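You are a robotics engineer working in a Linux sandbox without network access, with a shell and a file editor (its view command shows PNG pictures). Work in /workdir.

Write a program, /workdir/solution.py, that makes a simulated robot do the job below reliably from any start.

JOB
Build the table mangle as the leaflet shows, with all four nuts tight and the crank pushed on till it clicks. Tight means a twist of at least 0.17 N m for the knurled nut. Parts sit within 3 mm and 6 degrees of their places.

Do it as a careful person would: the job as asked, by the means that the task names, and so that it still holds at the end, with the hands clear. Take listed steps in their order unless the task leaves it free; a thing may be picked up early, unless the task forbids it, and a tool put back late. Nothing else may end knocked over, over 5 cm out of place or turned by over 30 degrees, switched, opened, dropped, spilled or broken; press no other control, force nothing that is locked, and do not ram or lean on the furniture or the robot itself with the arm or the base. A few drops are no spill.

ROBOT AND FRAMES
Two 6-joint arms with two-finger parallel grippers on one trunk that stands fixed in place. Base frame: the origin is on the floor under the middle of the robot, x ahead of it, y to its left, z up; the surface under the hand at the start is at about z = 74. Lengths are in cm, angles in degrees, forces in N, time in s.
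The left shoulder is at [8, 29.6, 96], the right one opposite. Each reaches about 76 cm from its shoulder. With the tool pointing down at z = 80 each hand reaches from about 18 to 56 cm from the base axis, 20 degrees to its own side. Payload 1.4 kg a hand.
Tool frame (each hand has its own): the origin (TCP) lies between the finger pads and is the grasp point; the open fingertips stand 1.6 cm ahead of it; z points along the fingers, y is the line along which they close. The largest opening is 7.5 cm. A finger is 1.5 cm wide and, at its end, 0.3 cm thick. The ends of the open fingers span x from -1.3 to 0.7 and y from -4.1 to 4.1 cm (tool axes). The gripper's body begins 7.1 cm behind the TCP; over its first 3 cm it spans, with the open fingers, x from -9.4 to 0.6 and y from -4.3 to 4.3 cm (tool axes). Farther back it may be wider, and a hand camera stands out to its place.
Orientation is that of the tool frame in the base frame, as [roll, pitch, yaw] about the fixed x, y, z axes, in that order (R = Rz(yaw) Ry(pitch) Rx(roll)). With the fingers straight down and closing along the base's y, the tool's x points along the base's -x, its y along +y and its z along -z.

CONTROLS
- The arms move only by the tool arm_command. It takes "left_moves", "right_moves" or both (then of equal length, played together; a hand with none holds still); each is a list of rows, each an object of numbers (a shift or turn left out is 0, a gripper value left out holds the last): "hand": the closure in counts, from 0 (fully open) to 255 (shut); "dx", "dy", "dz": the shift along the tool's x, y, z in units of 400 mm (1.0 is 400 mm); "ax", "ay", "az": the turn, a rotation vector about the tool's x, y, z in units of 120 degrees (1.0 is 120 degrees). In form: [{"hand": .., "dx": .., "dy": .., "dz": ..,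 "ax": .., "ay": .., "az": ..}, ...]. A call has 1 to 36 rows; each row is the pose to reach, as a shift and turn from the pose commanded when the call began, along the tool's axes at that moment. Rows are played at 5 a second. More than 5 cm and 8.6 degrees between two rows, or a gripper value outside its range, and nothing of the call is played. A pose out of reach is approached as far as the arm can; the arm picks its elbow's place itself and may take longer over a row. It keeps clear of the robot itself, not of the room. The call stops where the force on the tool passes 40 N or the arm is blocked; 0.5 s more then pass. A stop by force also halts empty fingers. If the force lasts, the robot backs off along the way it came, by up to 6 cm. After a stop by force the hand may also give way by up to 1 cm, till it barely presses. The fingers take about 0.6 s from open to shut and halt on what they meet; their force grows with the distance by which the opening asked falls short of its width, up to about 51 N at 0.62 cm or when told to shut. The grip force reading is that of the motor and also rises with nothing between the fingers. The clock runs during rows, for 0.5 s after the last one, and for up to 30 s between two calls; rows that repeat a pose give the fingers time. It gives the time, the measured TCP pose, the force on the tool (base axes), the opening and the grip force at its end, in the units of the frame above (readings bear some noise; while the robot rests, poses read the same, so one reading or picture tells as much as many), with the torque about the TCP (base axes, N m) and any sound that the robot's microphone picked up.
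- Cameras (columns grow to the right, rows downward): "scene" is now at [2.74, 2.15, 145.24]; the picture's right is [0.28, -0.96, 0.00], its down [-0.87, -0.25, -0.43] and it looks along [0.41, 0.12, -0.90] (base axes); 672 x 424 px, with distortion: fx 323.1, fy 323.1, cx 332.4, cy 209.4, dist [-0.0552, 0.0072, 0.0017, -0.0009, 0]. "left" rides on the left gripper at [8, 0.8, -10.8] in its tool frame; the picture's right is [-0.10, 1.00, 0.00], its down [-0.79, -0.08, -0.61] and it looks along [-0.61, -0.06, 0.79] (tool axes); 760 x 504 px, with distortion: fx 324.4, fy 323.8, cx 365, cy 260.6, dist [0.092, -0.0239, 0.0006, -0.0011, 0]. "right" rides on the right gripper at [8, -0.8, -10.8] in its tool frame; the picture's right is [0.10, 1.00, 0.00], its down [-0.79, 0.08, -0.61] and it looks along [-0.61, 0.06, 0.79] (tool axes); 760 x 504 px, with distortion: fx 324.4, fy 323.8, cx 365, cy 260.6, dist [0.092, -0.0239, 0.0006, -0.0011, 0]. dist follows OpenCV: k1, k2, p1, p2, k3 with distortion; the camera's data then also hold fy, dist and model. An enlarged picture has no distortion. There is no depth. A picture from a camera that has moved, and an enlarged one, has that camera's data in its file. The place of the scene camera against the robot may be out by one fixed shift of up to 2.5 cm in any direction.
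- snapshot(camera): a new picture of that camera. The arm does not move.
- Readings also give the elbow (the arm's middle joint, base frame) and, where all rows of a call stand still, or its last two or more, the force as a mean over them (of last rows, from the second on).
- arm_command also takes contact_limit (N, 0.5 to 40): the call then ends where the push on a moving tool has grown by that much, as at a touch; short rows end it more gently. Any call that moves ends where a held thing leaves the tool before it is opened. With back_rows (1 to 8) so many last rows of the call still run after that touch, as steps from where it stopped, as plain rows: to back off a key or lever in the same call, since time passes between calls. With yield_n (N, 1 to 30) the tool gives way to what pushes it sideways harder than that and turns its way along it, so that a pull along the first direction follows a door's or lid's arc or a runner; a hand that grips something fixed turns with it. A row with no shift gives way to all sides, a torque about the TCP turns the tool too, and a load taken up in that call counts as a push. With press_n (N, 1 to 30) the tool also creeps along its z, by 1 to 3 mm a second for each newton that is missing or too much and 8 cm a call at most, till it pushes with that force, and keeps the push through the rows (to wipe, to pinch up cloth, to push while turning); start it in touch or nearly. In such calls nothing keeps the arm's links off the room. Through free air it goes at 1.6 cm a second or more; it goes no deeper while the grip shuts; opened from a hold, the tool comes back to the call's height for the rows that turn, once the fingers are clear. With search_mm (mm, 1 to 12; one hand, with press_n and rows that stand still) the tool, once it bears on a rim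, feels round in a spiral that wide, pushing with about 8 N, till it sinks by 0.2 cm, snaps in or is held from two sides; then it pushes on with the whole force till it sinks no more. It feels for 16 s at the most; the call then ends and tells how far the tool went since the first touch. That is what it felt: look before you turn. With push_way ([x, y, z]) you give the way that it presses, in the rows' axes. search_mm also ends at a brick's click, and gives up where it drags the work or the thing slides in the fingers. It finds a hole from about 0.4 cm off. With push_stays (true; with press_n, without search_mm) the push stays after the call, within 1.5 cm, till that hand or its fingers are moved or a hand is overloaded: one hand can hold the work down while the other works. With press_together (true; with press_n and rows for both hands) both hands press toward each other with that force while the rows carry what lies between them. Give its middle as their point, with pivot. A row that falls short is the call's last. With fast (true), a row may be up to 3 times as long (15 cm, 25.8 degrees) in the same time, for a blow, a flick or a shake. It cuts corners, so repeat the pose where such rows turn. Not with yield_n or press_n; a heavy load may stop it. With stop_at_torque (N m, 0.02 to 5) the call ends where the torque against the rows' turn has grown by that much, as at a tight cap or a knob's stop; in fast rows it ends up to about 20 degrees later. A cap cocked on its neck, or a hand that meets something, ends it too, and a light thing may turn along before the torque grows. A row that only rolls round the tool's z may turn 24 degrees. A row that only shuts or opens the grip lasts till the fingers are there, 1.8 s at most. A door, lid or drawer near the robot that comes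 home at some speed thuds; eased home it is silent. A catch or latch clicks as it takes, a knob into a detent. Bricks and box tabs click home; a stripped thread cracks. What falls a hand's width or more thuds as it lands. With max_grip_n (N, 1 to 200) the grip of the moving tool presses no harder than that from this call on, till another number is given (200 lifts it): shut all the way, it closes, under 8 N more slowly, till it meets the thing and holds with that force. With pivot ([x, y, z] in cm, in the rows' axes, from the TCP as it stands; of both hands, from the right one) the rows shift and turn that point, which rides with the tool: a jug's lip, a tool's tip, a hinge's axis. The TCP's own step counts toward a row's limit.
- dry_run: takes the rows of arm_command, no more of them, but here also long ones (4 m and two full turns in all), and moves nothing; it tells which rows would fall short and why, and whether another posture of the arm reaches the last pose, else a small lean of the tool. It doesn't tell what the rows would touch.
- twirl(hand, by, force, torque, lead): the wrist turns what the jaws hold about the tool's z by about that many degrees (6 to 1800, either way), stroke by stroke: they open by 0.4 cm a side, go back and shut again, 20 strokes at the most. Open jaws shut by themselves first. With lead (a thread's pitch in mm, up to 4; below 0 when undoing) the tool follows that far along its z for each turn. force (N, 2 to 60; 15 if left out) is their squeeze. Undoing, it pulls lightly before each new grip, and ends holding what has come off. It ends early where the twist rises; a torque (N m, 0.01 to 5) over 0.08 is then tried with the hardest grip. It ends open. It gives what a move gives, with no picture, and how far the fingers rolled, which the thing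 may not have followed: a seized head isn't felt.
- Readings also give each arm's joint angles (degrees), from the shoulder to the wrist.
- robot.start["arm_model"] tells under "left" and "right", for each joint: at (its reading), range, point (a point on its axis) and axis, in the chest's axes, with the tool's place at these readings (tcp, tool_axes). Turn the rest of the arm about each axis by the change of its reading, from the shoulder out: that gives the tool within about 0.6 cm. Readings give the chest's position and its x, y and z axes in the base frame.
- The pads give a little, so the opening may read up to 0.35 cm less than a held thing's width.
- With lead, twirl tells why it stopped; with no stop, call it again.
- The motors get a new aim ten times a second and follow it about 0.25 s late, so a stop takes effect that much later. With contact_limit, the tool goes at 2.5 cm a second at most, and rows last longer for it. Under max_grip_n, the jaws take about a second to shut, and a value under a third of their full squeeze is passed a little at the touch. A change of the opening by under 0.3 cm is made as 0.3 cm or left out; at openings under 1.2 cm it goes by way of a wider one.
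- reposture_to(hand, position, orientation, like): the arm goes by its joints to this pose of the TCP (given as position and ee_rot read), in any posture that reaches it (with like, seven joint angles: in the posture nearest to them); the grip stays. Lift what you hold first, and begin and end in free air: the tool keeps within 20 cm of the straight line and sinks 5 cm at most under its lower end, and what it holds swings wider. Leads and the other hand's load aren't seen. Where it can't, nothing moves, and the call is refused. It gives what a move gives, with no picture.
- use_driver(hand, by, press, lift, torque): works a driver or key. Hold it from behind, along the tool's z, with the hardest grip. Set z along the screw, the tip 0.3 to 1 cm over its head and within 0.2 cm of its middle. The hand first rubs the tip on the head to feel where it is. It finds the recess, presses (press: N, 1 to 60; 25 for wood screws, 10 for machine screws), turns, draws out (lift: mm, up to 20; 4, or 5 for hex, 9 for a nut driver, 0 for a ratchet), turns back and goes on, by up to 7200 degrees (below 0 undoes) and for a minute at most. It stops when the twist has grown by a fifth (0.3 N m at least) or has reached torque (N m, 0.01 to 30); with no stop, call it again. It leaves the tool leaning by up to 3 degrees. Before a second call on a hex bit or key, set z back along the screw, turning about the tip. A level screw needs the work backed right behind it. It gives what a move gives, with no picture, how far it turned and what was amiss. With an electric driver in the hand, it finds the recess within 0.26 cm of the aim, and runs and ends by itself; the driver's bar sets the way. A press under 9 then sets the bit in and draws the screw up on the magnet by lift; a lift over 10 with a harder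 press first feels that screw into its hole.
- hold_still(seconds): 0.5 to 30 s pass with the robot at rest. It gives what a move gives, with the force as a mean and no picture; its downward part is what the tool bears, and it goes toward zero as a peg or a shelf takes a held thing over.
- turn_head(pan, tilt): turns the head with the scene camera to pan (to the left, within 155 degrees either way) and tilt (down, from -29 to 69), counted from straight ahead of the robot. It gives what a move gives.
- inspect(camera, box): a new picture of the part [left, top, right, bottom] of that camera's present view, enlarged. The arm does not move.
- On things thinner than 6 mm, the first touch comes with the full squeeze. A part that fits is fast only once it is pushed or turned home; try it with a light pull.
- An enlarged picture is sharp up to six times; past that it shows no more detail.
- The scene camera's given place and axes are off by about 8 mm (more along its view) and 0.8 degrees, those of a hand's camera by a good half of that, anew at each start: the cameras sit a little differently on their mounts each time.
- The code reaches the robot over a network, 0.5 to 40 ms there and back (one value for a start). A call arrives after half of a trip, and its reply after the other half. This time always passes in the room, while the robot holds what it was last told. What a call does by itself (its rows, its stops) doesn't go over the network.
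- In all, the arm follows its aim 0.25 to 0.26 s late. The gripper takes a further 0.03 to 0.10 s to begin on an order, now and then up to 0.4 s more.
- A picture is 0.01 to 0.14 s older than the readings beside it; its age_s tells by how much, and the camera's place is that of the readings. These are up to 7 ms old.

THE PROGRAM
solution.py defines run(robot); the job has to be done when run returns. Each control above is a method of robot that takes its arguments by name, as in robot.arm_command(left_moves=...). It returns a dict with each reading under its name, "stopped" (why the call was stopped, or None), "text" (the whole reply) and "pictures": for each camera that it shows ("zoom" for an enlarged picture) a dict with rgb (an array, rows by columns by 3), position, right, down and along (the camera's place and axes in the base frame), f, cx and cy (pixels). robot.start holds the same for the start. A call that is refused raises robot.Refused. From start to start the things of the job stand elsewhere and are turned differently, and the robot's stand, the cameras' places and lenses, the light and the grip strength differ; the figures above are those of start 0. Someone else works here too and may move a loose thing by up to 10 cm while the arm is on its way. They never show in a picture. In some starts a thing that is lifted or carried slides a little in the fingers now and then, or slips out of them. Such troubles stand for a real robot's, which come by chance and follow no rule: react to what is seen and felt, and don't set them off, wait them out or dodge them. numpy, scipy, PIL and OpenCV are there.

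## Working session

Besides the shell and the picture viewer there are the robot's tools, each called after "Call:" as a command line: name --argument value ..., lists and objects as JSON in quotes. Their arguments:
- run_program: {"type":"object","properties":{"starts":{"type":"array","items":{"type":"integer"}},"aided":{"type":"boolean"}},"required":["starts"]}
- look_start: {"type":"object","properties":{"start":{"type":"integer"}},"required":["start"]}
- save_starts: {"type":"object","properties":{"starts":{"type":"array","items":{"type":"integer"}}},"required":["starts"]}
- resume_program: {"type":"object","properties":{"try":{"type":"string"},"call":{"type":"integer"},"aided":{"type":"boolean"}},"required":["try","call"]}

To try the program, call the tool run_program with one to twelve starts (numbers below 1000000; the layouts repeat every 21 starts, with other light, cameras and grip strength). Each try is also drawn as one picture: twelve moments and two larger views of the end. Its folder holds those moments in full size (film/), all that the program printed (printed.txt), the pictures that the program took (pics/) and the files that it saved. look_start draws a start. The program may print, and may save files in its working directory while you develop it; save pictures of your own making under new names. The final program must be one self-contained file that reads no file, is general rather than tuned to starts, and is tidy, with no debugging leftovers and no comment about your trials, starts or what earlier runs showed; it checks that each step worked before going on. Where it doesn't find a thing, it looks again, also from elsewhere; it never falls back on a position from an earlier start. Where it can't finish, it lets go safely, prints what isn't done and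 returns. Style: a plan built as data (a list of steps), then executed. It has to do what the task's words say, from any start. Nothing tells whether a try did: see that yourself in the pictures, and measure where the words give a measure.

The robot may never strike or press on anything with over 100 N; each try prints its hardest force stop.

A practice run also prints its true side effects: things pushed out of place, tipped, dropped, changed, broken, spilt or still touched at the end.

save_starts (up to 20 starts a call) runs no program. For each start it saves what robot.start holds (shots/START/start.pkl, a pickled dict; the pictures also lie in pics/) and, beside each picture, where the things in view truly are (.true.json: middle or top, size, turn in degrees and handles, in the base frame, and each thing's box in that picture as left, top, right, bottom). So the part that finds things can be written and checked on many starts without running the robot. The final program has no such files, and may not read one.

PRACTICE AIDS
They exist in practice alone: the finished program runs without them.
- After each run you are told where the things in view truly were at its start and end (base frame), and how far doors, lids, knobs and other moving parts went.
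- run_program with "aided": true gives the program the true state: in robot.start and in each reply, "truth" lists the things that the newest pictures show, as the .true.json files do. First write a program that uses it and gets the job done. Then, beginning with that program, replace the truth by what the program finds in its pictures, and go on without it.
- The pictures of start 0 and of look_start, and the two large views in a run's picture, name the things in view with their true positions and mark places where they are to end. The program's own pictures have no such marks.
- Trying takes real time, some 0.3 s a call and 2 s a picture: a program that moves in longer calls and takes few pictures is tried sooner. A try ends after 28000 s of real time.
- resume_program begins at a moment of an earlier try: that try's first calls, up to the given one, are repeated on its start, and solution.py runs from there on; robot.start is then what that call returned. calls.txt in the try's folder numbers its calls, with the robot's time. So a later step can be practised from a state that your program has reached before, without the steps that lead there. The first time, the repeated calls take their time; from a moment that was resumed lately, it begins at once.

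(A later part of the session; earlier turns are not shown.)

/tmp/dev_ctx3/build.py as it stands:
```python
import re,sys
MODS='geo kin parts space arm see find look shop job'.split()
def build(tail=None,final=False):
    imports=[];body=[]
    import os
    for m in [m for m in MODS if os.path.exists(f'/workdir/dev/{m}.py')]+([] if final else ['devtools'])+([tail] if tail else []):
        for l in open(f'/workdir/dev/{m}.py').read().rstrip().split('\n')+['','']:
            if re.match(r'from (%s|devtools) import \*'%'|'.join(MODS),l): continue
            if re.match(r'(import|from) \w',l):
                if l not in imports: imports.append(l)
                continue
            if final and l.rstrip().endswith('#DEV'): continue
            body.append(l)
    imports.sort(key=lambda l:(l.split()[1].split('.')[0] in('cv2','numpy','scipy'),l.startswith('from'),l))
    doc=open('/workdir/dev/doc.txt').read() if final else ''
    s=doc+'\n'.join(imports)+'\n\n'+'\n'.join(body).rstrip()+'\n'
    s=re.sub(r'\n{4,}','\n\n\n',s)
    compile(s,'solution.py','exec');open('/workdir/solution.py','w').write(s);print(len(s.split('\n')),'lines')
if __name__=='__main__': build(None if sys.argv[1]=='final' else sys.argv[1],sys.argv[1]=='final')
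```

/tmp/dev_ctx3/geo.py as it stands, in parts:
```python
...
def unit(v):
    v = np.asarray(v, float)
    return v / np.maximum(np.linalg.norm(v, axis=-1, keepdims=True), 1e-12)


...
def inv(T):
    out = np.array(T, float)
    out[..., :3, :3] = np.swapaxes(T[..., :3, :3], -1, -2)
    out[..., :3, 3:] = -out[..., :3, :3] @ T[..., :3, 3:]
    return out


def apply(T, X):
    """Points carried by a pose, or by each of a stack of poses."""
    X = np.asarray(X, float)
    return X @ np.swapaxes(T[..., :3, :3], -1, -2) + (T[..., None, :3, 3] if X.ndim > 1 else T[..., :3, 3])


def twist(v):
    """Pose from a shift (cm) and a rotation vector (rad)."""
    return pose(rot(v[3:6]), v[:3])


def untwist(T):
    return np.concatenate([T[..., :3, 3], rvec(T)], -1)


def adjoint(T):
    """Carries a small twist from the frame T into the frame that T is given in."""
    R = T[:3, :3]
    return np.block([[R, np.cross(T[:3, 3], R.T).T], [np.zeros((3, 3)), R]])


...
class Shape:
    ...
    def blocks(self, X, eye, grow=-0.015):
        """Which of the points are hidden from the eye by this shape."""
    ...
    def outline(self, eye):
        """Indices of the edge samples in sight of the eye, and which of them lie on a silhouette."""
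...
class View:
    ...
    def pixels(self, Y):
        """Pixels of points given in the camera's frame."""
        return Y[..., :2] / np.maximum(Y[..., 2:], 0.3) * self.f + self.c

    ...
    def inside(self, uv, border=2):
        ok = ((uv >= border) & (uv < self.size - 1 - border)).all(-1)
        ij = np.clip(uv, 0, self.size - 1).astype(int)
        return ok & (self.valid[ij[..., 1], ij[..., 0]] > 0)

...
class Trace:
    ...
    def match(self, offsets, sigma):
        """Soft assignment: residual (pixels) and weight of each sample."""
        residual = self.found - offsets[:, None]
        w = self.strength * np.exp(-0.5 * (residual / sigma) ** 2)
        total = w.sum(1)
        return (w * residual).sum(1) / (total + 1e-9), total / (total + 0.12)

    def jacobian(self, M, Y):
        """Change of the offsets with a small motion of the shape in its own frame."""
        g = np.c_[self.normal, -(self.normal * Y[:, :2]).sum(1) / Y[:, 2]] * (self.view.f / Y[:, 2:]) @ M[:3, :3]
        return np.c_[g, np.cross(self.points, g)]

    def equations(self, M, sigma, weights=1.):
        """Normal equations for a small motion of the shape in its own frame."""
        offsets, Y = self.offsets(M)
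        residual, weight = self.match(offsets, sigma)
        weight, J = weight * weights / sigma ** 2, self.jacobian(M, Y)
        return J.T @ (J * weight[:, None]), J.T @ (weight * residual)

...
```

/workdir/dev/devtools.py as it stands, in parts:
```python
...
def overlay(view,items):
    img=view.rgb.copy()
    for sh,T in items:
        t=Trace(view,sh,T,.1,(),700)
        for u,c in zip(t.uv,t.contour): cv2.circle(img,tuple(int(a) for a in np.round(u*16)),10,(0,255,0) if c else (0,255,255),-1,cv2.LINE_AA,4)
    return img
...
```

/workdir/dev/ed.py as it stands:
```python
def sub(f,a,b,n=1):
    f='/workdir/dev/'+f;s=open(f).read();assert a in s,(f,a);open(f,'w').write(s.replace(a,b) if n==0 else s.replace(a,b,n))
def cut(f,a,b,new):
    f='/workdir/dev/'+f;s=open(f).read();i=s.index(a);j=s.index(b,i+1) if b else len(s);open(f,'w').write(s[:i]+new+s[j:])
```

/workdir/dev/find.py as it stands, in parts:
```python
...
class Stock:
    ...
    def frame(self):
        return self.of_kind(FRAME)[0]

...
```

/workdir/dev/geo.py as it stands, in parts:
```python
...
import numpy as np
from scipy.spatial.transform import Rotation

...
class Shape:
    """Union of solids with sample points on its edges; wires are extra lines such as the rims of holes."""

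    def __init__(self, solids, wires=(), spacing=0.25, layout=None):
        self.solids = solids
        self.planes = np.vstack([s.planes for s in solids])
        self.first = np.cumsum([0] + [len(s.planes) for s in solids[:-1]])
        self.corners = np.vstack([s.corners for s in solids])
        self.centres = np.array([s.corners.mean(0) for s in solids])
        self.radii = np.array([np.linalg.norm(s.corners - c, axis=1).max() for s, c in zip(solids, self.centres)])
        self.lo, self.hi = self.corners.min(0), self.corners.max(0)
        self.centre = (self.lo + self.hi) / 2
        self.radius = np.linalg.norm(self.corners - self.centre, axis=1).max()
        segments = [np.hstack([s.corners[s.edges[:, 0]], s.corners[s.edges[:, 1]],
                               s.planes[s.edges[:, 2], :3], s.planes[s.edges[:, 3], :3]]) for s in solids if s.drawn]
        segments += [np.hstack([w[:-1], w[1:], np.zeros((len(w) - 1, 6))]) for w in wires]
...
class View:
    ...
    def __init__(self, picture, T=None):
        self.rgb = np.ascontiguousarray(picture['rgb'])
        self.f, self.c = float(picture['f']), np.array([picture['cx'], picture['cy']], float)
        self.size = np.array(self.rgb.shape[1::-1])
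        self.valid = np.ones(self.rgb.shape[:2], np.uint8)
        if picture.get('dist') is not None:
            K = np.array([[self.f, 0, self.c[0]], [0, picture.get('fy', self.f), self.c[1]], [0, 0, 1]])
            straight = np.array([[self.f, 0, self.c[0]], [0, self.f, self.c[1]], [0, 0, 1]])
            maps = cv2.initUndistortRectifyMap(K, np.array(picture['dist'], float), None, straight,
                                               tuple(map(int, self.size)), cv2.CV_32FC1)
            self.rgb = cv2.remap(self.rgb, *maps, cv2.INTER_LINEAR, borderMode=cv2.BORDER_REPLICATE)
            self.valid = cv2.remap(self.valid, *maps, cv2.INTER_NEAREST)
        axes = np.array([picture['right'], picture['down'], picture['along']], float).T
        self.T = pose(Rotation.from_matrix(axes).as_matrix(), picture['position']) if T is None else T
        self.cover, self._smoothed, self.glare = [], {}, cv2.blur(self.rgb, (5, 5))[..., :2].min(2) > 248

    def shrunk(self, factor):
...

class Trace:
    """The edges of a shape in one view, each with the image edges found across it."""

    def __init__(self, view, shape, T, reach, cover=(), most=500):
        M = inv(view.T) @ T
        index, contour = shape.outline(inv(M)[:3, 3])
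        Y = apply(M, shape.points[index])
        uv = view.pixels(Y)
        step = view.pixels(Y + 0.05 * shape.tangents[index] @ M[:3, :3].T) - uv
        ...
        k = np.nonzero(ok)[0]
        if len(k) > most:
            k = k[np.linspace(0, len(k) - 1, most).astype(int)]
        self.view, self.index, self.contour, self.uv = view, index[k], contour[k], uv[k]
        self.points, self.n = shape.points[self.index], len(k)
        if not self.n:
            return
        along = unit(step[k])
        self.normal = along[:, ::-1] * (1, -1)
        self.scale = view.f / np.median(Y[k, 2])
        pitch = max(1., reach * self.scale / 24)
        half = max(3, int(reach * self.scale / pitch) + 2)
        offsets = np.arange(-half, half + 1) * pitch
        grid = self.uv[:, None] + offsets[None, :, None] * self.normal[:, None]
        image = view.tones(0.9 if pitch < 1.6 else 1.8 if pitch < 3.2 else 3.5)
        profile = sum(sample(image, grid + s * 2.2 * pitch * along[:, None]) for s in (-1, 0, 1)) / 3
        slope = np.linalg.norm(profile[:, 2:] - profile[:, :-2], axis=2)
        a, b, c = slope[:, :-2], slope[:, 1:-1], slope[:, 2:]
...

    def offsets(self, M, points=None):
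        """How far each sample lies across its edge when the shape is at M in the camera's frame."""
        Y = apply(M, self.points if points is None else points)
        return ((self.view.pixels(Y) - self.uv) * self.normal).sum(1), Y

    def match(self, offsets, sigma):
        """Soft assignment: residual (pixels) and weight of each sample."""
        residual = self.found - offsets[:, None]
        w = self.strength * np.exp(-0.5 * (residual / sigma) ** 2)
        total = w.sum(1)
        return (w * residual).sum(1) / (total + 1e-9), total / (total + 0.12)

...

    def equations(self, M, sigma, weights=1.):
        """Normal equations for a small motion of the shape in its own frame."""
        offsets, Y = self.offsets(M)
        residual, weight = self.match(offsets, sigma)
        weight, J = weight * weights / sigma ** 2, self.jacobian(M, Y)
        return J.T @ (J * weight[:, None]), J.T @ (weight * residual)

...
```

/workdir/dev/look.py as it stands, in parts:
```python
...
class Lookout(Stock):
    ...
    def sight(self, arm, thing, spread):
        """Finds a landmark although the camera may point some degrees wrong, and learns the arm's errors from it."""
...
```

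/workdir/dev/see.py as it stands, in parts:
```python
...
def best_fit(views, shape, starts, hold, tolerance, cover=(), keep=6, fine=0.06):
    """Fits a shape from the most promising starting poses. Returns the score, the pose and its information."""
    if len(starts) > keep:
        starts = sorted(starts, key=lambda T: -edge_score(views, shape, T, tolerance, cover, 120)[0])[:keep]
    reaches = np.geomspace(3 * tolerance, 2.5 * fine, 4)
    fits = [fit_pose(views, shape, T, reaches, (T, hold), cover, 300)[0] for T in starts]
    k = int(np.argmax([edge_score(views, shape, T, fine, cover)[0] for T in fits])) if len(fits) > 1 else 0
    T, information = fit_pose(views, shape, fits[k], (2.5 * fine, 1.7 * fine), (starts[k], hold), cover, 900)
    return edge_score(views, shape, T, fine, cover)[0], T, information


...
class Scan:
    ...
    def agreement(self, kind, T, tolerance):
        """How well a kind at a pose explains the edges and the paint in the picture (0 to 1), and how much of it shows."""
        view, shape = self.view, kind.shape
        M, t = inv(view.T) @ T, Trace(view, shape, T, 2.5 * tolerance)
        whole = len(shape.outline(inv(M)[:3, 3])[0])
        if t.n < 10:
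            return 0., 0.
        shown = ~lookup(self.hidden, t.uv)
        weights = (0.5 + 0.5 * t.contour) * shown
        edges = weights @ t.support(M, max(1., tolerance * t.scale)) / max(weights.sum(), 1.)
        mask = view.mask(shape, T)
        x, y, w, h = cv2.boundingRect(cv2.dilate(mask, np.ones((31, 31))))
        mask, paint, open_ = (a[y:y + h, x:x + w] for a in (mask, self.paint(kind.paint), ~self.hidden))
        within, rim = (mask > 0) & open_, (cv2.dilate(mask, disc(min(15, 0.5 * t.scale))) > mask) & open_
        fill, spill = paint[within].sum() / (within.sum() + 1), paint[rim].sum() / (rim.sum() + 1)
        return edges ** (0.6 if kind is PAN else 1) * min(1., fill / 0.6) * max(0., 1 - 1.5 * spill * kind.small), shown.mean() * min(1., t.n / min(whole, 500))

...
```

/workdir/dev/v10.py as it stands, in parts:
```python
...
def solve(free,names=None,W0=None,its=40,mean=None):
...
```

View /workdir/runs/037_start32/film/11_2167s.png

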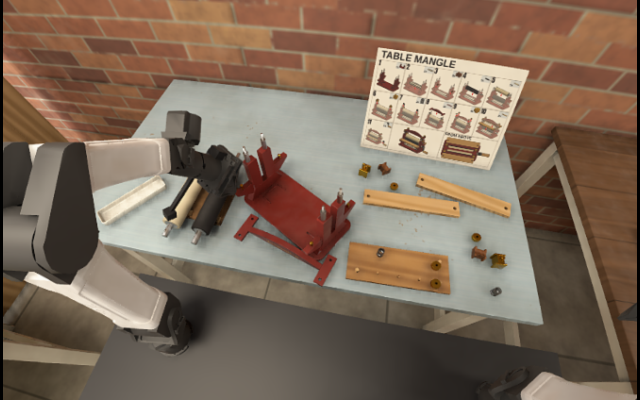

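```bash
cd /workdir/dev; mkdir -p ../bak; cp *.py ../bak/; cat > /tmp/e.py <<'EOF'
from ed import *
sub('geo.py','''    """Union of solids with sample points on its edges; wires are extra lines such as the rims of holes."""

    def __init__(self, solids, wires=(), spacing=0.25, layout=None):
        self.solids = solids
''','''    """Union of solids with sample points on its edges; wires are extra lines such as the rims of holes.

    doubt tells how far the edges that show in a picture may lie from these."""

    def __init__(self, solids, wires=(), spacing=0.25, layout=None, doubt=0.08):
        self.solids, self.doubt = solids, doubt
''')
sub('geo.py',"        self.cover, self._smoothed, self.glare = [], {}, cv2.blur(self.rgb, (5, 5))[..., :2].min(2) > 248\n",
"        self.glare = cv2.blur(self.rgb, (5, 5))[..., :2].min(2) > 248\n        self.cover, self.tool, self._smoothed = [], None, {}\n")
cut('geo.py','class Trace:','        self.normal = along','''def in_sight(view, shape, T, cover=(), most=500):
    """The edge samples of a shape that show in a view, and which of them lie on a silhouette."""
    M = inv(view.T) @ T
    index, contour = shape.outline(inv(M)[:3, 3])
    Y = apply(M, shape.points[index])
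    uv = view.pixels(Y)
    step = view.pixels(Y + 0.05 * shape.tangents[index] @ M[:3, :3].T) - uv
    k = np.nonzero((Y[:, 2] > 2) & view.inside(uv) & (np.linalg.norm(step, axis=1) * Y[:, 2] > 0.01 * view.f))[0]
    k = k[::1 + len(k) // (4 * most)]
    for other, U, grow in list(cover) + [c for c in view.cover if c[0] is not shape]:
        k = k[~other.blocks(apply(inv(U) @ T, shape.points[index[k]]), apply(inv(U), view.T[:3, 3]), grow)]
    if len(k) > most:
        k = k[np.linspace(0, len(k) - 1, most).astype(int)]
    return index[k], contour[k]


class Trace:
    """The edges of a shape that are in sight in one view, each with the image edges found across it."""

    def __init__(self, view, shape, T, reach, shown=None):
        M = inv(view.T) @ T
        index, self.contour = shown or in_sight(view, shape, T)
        self.view, self.reach, self.doubt, self.points, self.n = view, reach, shape.doubt, shape.points[index], len(index)
        Y = apply(M, self.points)
        self.uv = view.pixels(Y)
        if not self.n:
            return
        along = unit(view.pixels(Y + 0.05 * shape.tangents[index] @ M[:3, :3].T) - self.uv)
''')
sub('geo.py','np.median(Y[k, 2])','np.median(Y[:, 2])')
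cut('geo.py','    def offsets(self, M, points','    def match','''    def offsets(self, M):
        """How far each sample lies across its edge when the shape is at M in the camera's frame."""
        Y = apply(M, self.points)
        return ((self.view.pixels(Y) - self.uv) * self.normal).sum(1), Y

''')
cut('geo.py','    def equations(self',None,'''    def equations(self, T, width):
        """Normal equations for a small motion of the shape in its own frame, from the edges within a share of the reach."""
        M, sigma = inv(self.view.T) @ T, max(1., width * self.reach * self.scale)
        offsets, Y = self.offsets(M)
        residual, weight = self.match(offsets, sigma)
        weight, J = weight * min(1., 40 / self.n) / (sigma ** 2 + (self.doubt * self.scale) ** 2), self.jacobian(M, Y)
        return J.T @ (J * weight[:, None]), J.T @ (weight * residual)

    def support(self, T, tolerance):
        """For each sample, how well an image edge bears it out (0 to 1)."""
        residual = self.found - self.offsets(inv(self.view.T) @ T)[0][:, None]
        return (self.strength * np.exp(-0.5 * (residual / max(1., tolerance * self.scale)) ** 2)).max(1)


WIDTHS = (0.6, 0.45, 0.35, 0.25, 0.2)


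def fit_pose(views, shape, T, reaches, prior, cover=(), most=500):
    """Slides the shape's edges onto the image edges. prior is (pose, 6x6 information in the shape's frame)."""
    anchor, hold = prior
    for count, reach in enumerate(reaches):
        if count % 2 == 0:
            shown = [in_sight(view, shape, T, cover, most) for view in views]
        traces = [Trace(view, shape, T, reach, s) for view, s in zip(views, shown) if len(s[0]) > 5]
        for width in WIDTHS:
            information, pull = hold, hold @ untwist(inv(T) @ anchor)
            for H, g in (trace.equations(T, width) for trace in traces):
                information, pull = information + H, pull + g
            T = T @ twist(np.linalg.solve(information, pull))
    return T, information


def edge_score(views, shape, T, tolerance, cover=(), most=500):
    """Mean support of the shape's visible edges, silhouettes counting double."""
    total, count = 0., 1e-9
    for view in views:
        t = Trace(view, shape, T, 2.5 * tolerance, in_sight(view, shape, T, cover, most))
        if t.n:
            weights = 0.5 + 0.5 * t.contour
            total, count = total + weights @ t.support(T, tolerance), count + weights.sum()
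    return total / count


class Bundle:
    """Bodies that are fitted to several views together. Each hangs on another one by a soft tie; body 0 stands still."""

    def __init__(self):
        self.ties, self.places, self.cameras, self.shapes, self.sights = [(0, np.eye(4), np.eye(6))], [np.eye(4)], [], [], []

    def add(self, base, anchor, hold, shape=None, cover=(), views=None):
        """Adds a body that is expected at some pose in its base. Returns its number."""
        self.ties.append((base, anchor, hold))
        self.places.append(anchor)
        if shape:
            self.shapes.append((len(self.places) - 1, shape, cover, views))
        return len(self.places) - 1

    def carry(self, view, body):
        """Lets the camera of a view ride on a body."""
        self.cameras.append((view, body, inv(self.pose(body)) @ view.T))

    def pose(self, k):
        return self.pose(self.ties[k][0]) @ self.places[k] if k else np.eye(4)

    def motion(self, k):
        """How a body moves, in its own frame, with small changes of all the places."""
        own = np.eye(6, 6 * len(self.places), 6 * k)
        return own + adjoint(inv(self.places[k])) @ self.motion(self.ties[k][0]) if k else 0 * own

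    def arrange(self, places):
        self.places = list(places)
        for view, body, mount in self.cameras:
            view.T = self.pose(body) @ mount

    def strains(self):
        """For each tie, the way back to its anchor and its pull."""
        ways = [untwist(inv(place) @ anchor) for place, (_, anchor, _) in zip(self.places, self.ties)]
        return np.concatenate(ways), np.concatenate([hold @ way for way, (_, _, hold) in zip(ways, self.ties)])

    def watch(self, most):
        """Works out which edges are in sight."""
        self.sights = [(body, shape, view, carrier, in_sight(view, shape, self.pose(body), cover, most))
                       for body, shape, cover, views in self.shapes for view, carrier, _ in self.cameras if views is None or view in views]

    def traces(self, reach):
        return [(body, carrier, Trace(view, shape, self.pose(body), reach, shown))
                for body, shape, view, carrier, shown in self.sights if len(shown[0]) > 5]

    def fit(self, reaches):
        for reach in reaches:
            traces = self.traces(reach)
            for width in WIDTHS:
                information, pull = block_diag(*(hold for _, _, hold in self.ties)), self.strains()[1]
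                for body, carrier, trace in traces:
                    T = self.pose(body)
                    H, g = trace.equations(T, width)
                    J = self.motion(body) - adjoint(inv(T) @ self.pose(carrier)) @ self.motion(carrier)
                    information, pull = information + J.T @ H @ J, pull + J.T @ g
                steps = np.linalg.solve(information, pull).reshape(-1, 6)
                self.arrange(place @ twist(step) for place, step in zip(self.places, steps))

    def merit(self, tolerance):
        """The support of all edges in sight, less the strain of the ties."""
        support = sum(t.support(self.pose(body), tolerance).sum() * min(1., 40 / t.n) for body, _, t in self.traces(2.5 * tolerance))
        return support - np.dot(*self.strains()) / 2
''')
sub('geo.py','from scipy.spatial.transform import Rotation','from scipy.linalg import block_diag\nfrom scipy.spatial.transform import Rotation')
sub('see.py',"-edge_score(views, shape, T, tolerance, cover, 120)[0])","-edge_score(views, shape, T, tolerance, cover, 120))")
sub('see.py',"edge_score(views, shape, T, fine, cover)[0] for","edge_score(views, shape, T, fine, cover) for")
sub('see.py',"edge_score(views, shape, T, fine, cover)[0], T","edge_score(views, shape, T, fine, cover), T")
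sub('see.py',"t.support(M, max(1., tolerance * t.scale))","t.support(T, tolerance)")
sub('devtools.py',"Trace(view,sh,T,.1,(),700)","Trace(view,sh,T,.1,in_sight(view,sh,T,(),700))")
EOF
PYTHONPATH=.:$PYTHONPATH python3 /tmp/e.py; grep -n "Trace(\|edge_score(\|\.equations(\|\.support(\|fit_pose(" arm.py see.py find.py look.py shop.py move.py job.py; sed -n '/def find_mount/,/^HAND_BALLS/p' arm.py; head -12 geo.py; cat build.py
```

```text
arm.py:293:        fits = [fit_pose([view], shape, T, (0.6, 0.4, 0.2), (np.eye(4), hold))[0] for T in starts]
arm.py:294:        T = max(fits, key=lambda T: edge_score([view], shape, T, 0.04)[0])
arm.py:296:            traces = [Trace(view, shape, T, reach, most=900) for view, shape in sights]
arm.py:300:                    H, g = t.equations(inv(t.view.T) @ T, max(1., 0.3 * reach * t.scale), t.contour)
see.py:41:        starts = sorted(starts, key=lambda T: -edge_score(views, shape, T, tolerance, cover, 120))[:keep]
see.py:43:    fits = [fit_pose(views, shape, T, reaches, (T, hold), cover, 300)[0] for T in starts]
see.py:44:    k = int(np.argmax([edge_score(views, shape, T, fine, cover) for T in fits])) if len(fits) > 1 else 0
see.py:45:    T, information = fit_pose(views, shape, fits[k], (2.5 * fine, 1.7 * fine), (starts[k], hold), cover, 900)
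see.py:46:    return edge_score(views, shape, T, fine, cover), T, information
see.py:192:        M, t = inv(view.T) @ T, Trace(view, shape, T, 2.5 * tolerance)
see.py:198:        edges = weights @ t.support(T, tolerance) / max(weights.sum(), 1.)
see.py:236:        T, known = fit_pose([view], thing.shape, thing.T, (0.5, 0.3, 0.2), (thing.T, stiffness(3, 5)), most=900)
    def find_mount(self):
        """Fits the camera's place on the hand to the outlines of the fingers."""
        sights = []
        for opening in (2.5, FULL_OPENING):
            self.open(opening)
            view = self.look(area=[130, 150, 600, 462])
            view.T = self.given_mount
            sights.append((view, hand(self.opening)[0]))
        hold = stiffness((0.25, 0.25, 0.5), 0.3, self.given_mount)
        view, shape = sights[-1]
        starts = [shift(*self.given_mount[:3, :3] @ (a, b, 0)) for a in (-0.4, 0, 0.4) for b in (-0.4, 0, 0.4)]
        fits = [fit_pose([view], shape, T, (0.6, 0.4, 0.2), (np.eye(4), hold))[0] for T in starts]
        T = max(fits, key=lambda T: edge_score([view], shape, T, 0.04)[0])
        for reach in (0.2, 0.1, 0.06):
            traces = [Trace(view, shape, T, reach, most=900) for view, shape in sights]
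            for _ in range(4):
                information, pull = hold.copy(), hold @ untwist(inv(T))
                for t in traces:
                    H, g = t.equations(inv(t.view.T) @ T, max(1., 0.3 * reach * t.scale), t.contour)
                    information, pull = information + H, pull + g
                T = T @ twist(np.linalg.solve(information, pull))
        self.mount = inv(T) @ self.given_mount


HAND_BALLS = np.array([[0., 0, -1], [-6, 0, -6], [-1, 0, -6], [6.5, 0, -11], [-4.4, 0, -12]])
import copy
import math
import cv2
import numpy as np
from scipy.linalg import block_diag
from scipy.spatial.transform import Rotation

# ---------------------------------------------------------------- poses

def unit(v):
    v = np.asarray(v, float)
    return v / np.maximum(np.linalg.norm(v, axis=-1, keepdims=True), 1e-12)
import re,sys
MODS='geo kin parts space arm see find look shop move job'.split()
def build(tail=None,final=False):
    imports=[];body=[]
    import os
    for m in [m for m in MODS if os.path.exists(f'/workdir/dev/{m}.py')]+([] if final else ['devtools'])+([tail] if tail else []):
        for l in open(f'/workdir/dev/{m}.py').read().rstrip().split('\n')+['','']:
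            if re.match(r'from (%s|devtools) import \*'%'|'.join(MODS),l): continue
            if re.match(r'(import|from) \w',l):
                if l not in imports: imports.append(l)
                continue
            if final and l.rstrip().endswith('#DEV'): continue
            body.append(l)
    imports.sort(key=lambda l:(l.split()[1].split('.')[0] in('cv2','numpy','scipy'),l.startswith('from'),l))
    doc=open('/workdir/dev/doc.txt').read() if final else ''
    s=doc+'\n'.join(imports)+'\n\n'+'\n'.join(body).rstrip()+'\n'
    s=re.sub(r'\n{4,}','\n\n\n',s)
    compile(s,'solution.py','exec');open('/workdir/solution.py','w').write(s);print(len(s.split('\n')),'lines')
if __name__=='__main__': build(None if sys.argv[1]=='final' else sys.argv[1],sys.argv[1]=='final')
```

```bash
cd /workdir; ls; ls dev; wc -l dev/*.py; cat build.py
```

```text
L
bak
dev
pics
runs
shots
solution.py
start0
__pycache__
a1.pkl
a1.py
a2.py
a3.pkl
a3.py
a4.py
arm.py
build.py
c1.py
d1.py
d10.py
d2.py
d3.py
d4.py
d5.py
d6.py
d7.py
d8.py
d9.py
dbg.py
devtools.py
e1.py
e10.py
e11.py
e12.py
e2.py
e3.py
e4.py
e5.py
e6.py
e7.py
e8.py
e9.py
ed.py
find.py
frame0.pkl
g1.py
g2.pkl
g2.py
geo.py
h1.py
job.py
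k0.py
k1.py
kin.py
lib0.py
look.py
m1.py
m2.py
maps.py
mont.py
move.py
old
p1.py
parts.py
parts0.py
q1.py
q10.py
q11.py
q12.py
q13.py
q14.py
q2.py
q3.py
q4.py
q5.py
q6.py
q7.py
q8.py
q9.py
s1.py
s2.py
s3.py
s4.py
s5.py
s6.py
see.py
shop.py
sight.pkl
space.py
t1.py
t2.py
t3.py
v1.py
v10.py
v11.py
v12.py
v2.py
v3.py
v4.py
v5.py
v6.py
v7.py
v8.py
v9.py
    56 dev/a1.py
    21 dev/a2.py
    13 dev/a3.py
    25 dev/a4.py
   348 dev/arm.py
    19 dev/build.py
    33 dev/c1.py
    17 dev/d1.py
     5 dev/d10.py
    25 dev/d2.py
    13 dev/d3.py
    10 dev/d4.py
    12 dev/d5.py
    16 dev/d6.py
    10 dev/d7.py
    11 dev/d8.py
    16 dev/d9.py
    81 dev/dbg.py
   125 dev/devtools.py
    18 dev/e1.py
     6 dev/e10.py
     6 dev/e11.py
    21 dev/e12.py
    18 dev/e2.py
    23 dev/e3.py
     9 dev/e4.py
    14 dev/e5.py
     5 dev/e6.py
    16 dev/e7.py
    13 dev/e8.py
    16 dev/e9.py
     4 dev/ed.py
   121 dev/find.py
    15 dev/g1.py
    56 dev/g2.py
   506 dev/geo.py
    24 dev/h1.py
   364 dev/job.py
    20 dev/k0.py
    10 dev/k1.py
   106 dev/kin.py
    99 dev/lib0.py
   219 dev/look.py
    21 dev/m1.py
    13 dev/m2.py
    38 dev/maps.py
    10 dev/mont.py
   301 dev/move.py
    46 dev/p1.py
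   176 dev/parts.py
     3 dev/parts0.py
    11 dev/q1.py
    10 dev/q10.py
    24 dev/q11.py
    10 dev/q12.py
    32 dev/q13.py
    24 dev/q14.py
    13 dev/q2.py
     8 dev/q3.py
    28 dev/q4.py
    14 dev/q5.py
    33 dev/q6.py
     6 dev/q7.py
    26 dev/q8.py
     9 dev/q9.py
    20 dev/s1.py
     9 dev/s2.py
    22 dev/s3.py
    17 dev/s4.py
    24 dev/s5.py
    10 dev/s6.py
   269 dev/see.py
   303 dev/shop.py
   109 dev/space.py
    15 dev/t1.py
     6 dev/t2.py
    21 dev/t3.py
    12 dev/v1.py
    48 dev/v10.py
    26 dev/v11.py
     7 dev/v12.py
    10 dev/v2.py
    15 dev/v3.py
    22 dev/v4.py
    21 dev/v5.py
    19 dev/v6.py
    22 dev/v7.py
    11 dev/v8.py
     5 dev/v9.py
  4464 totalcat: build.py: No such file or directory
```

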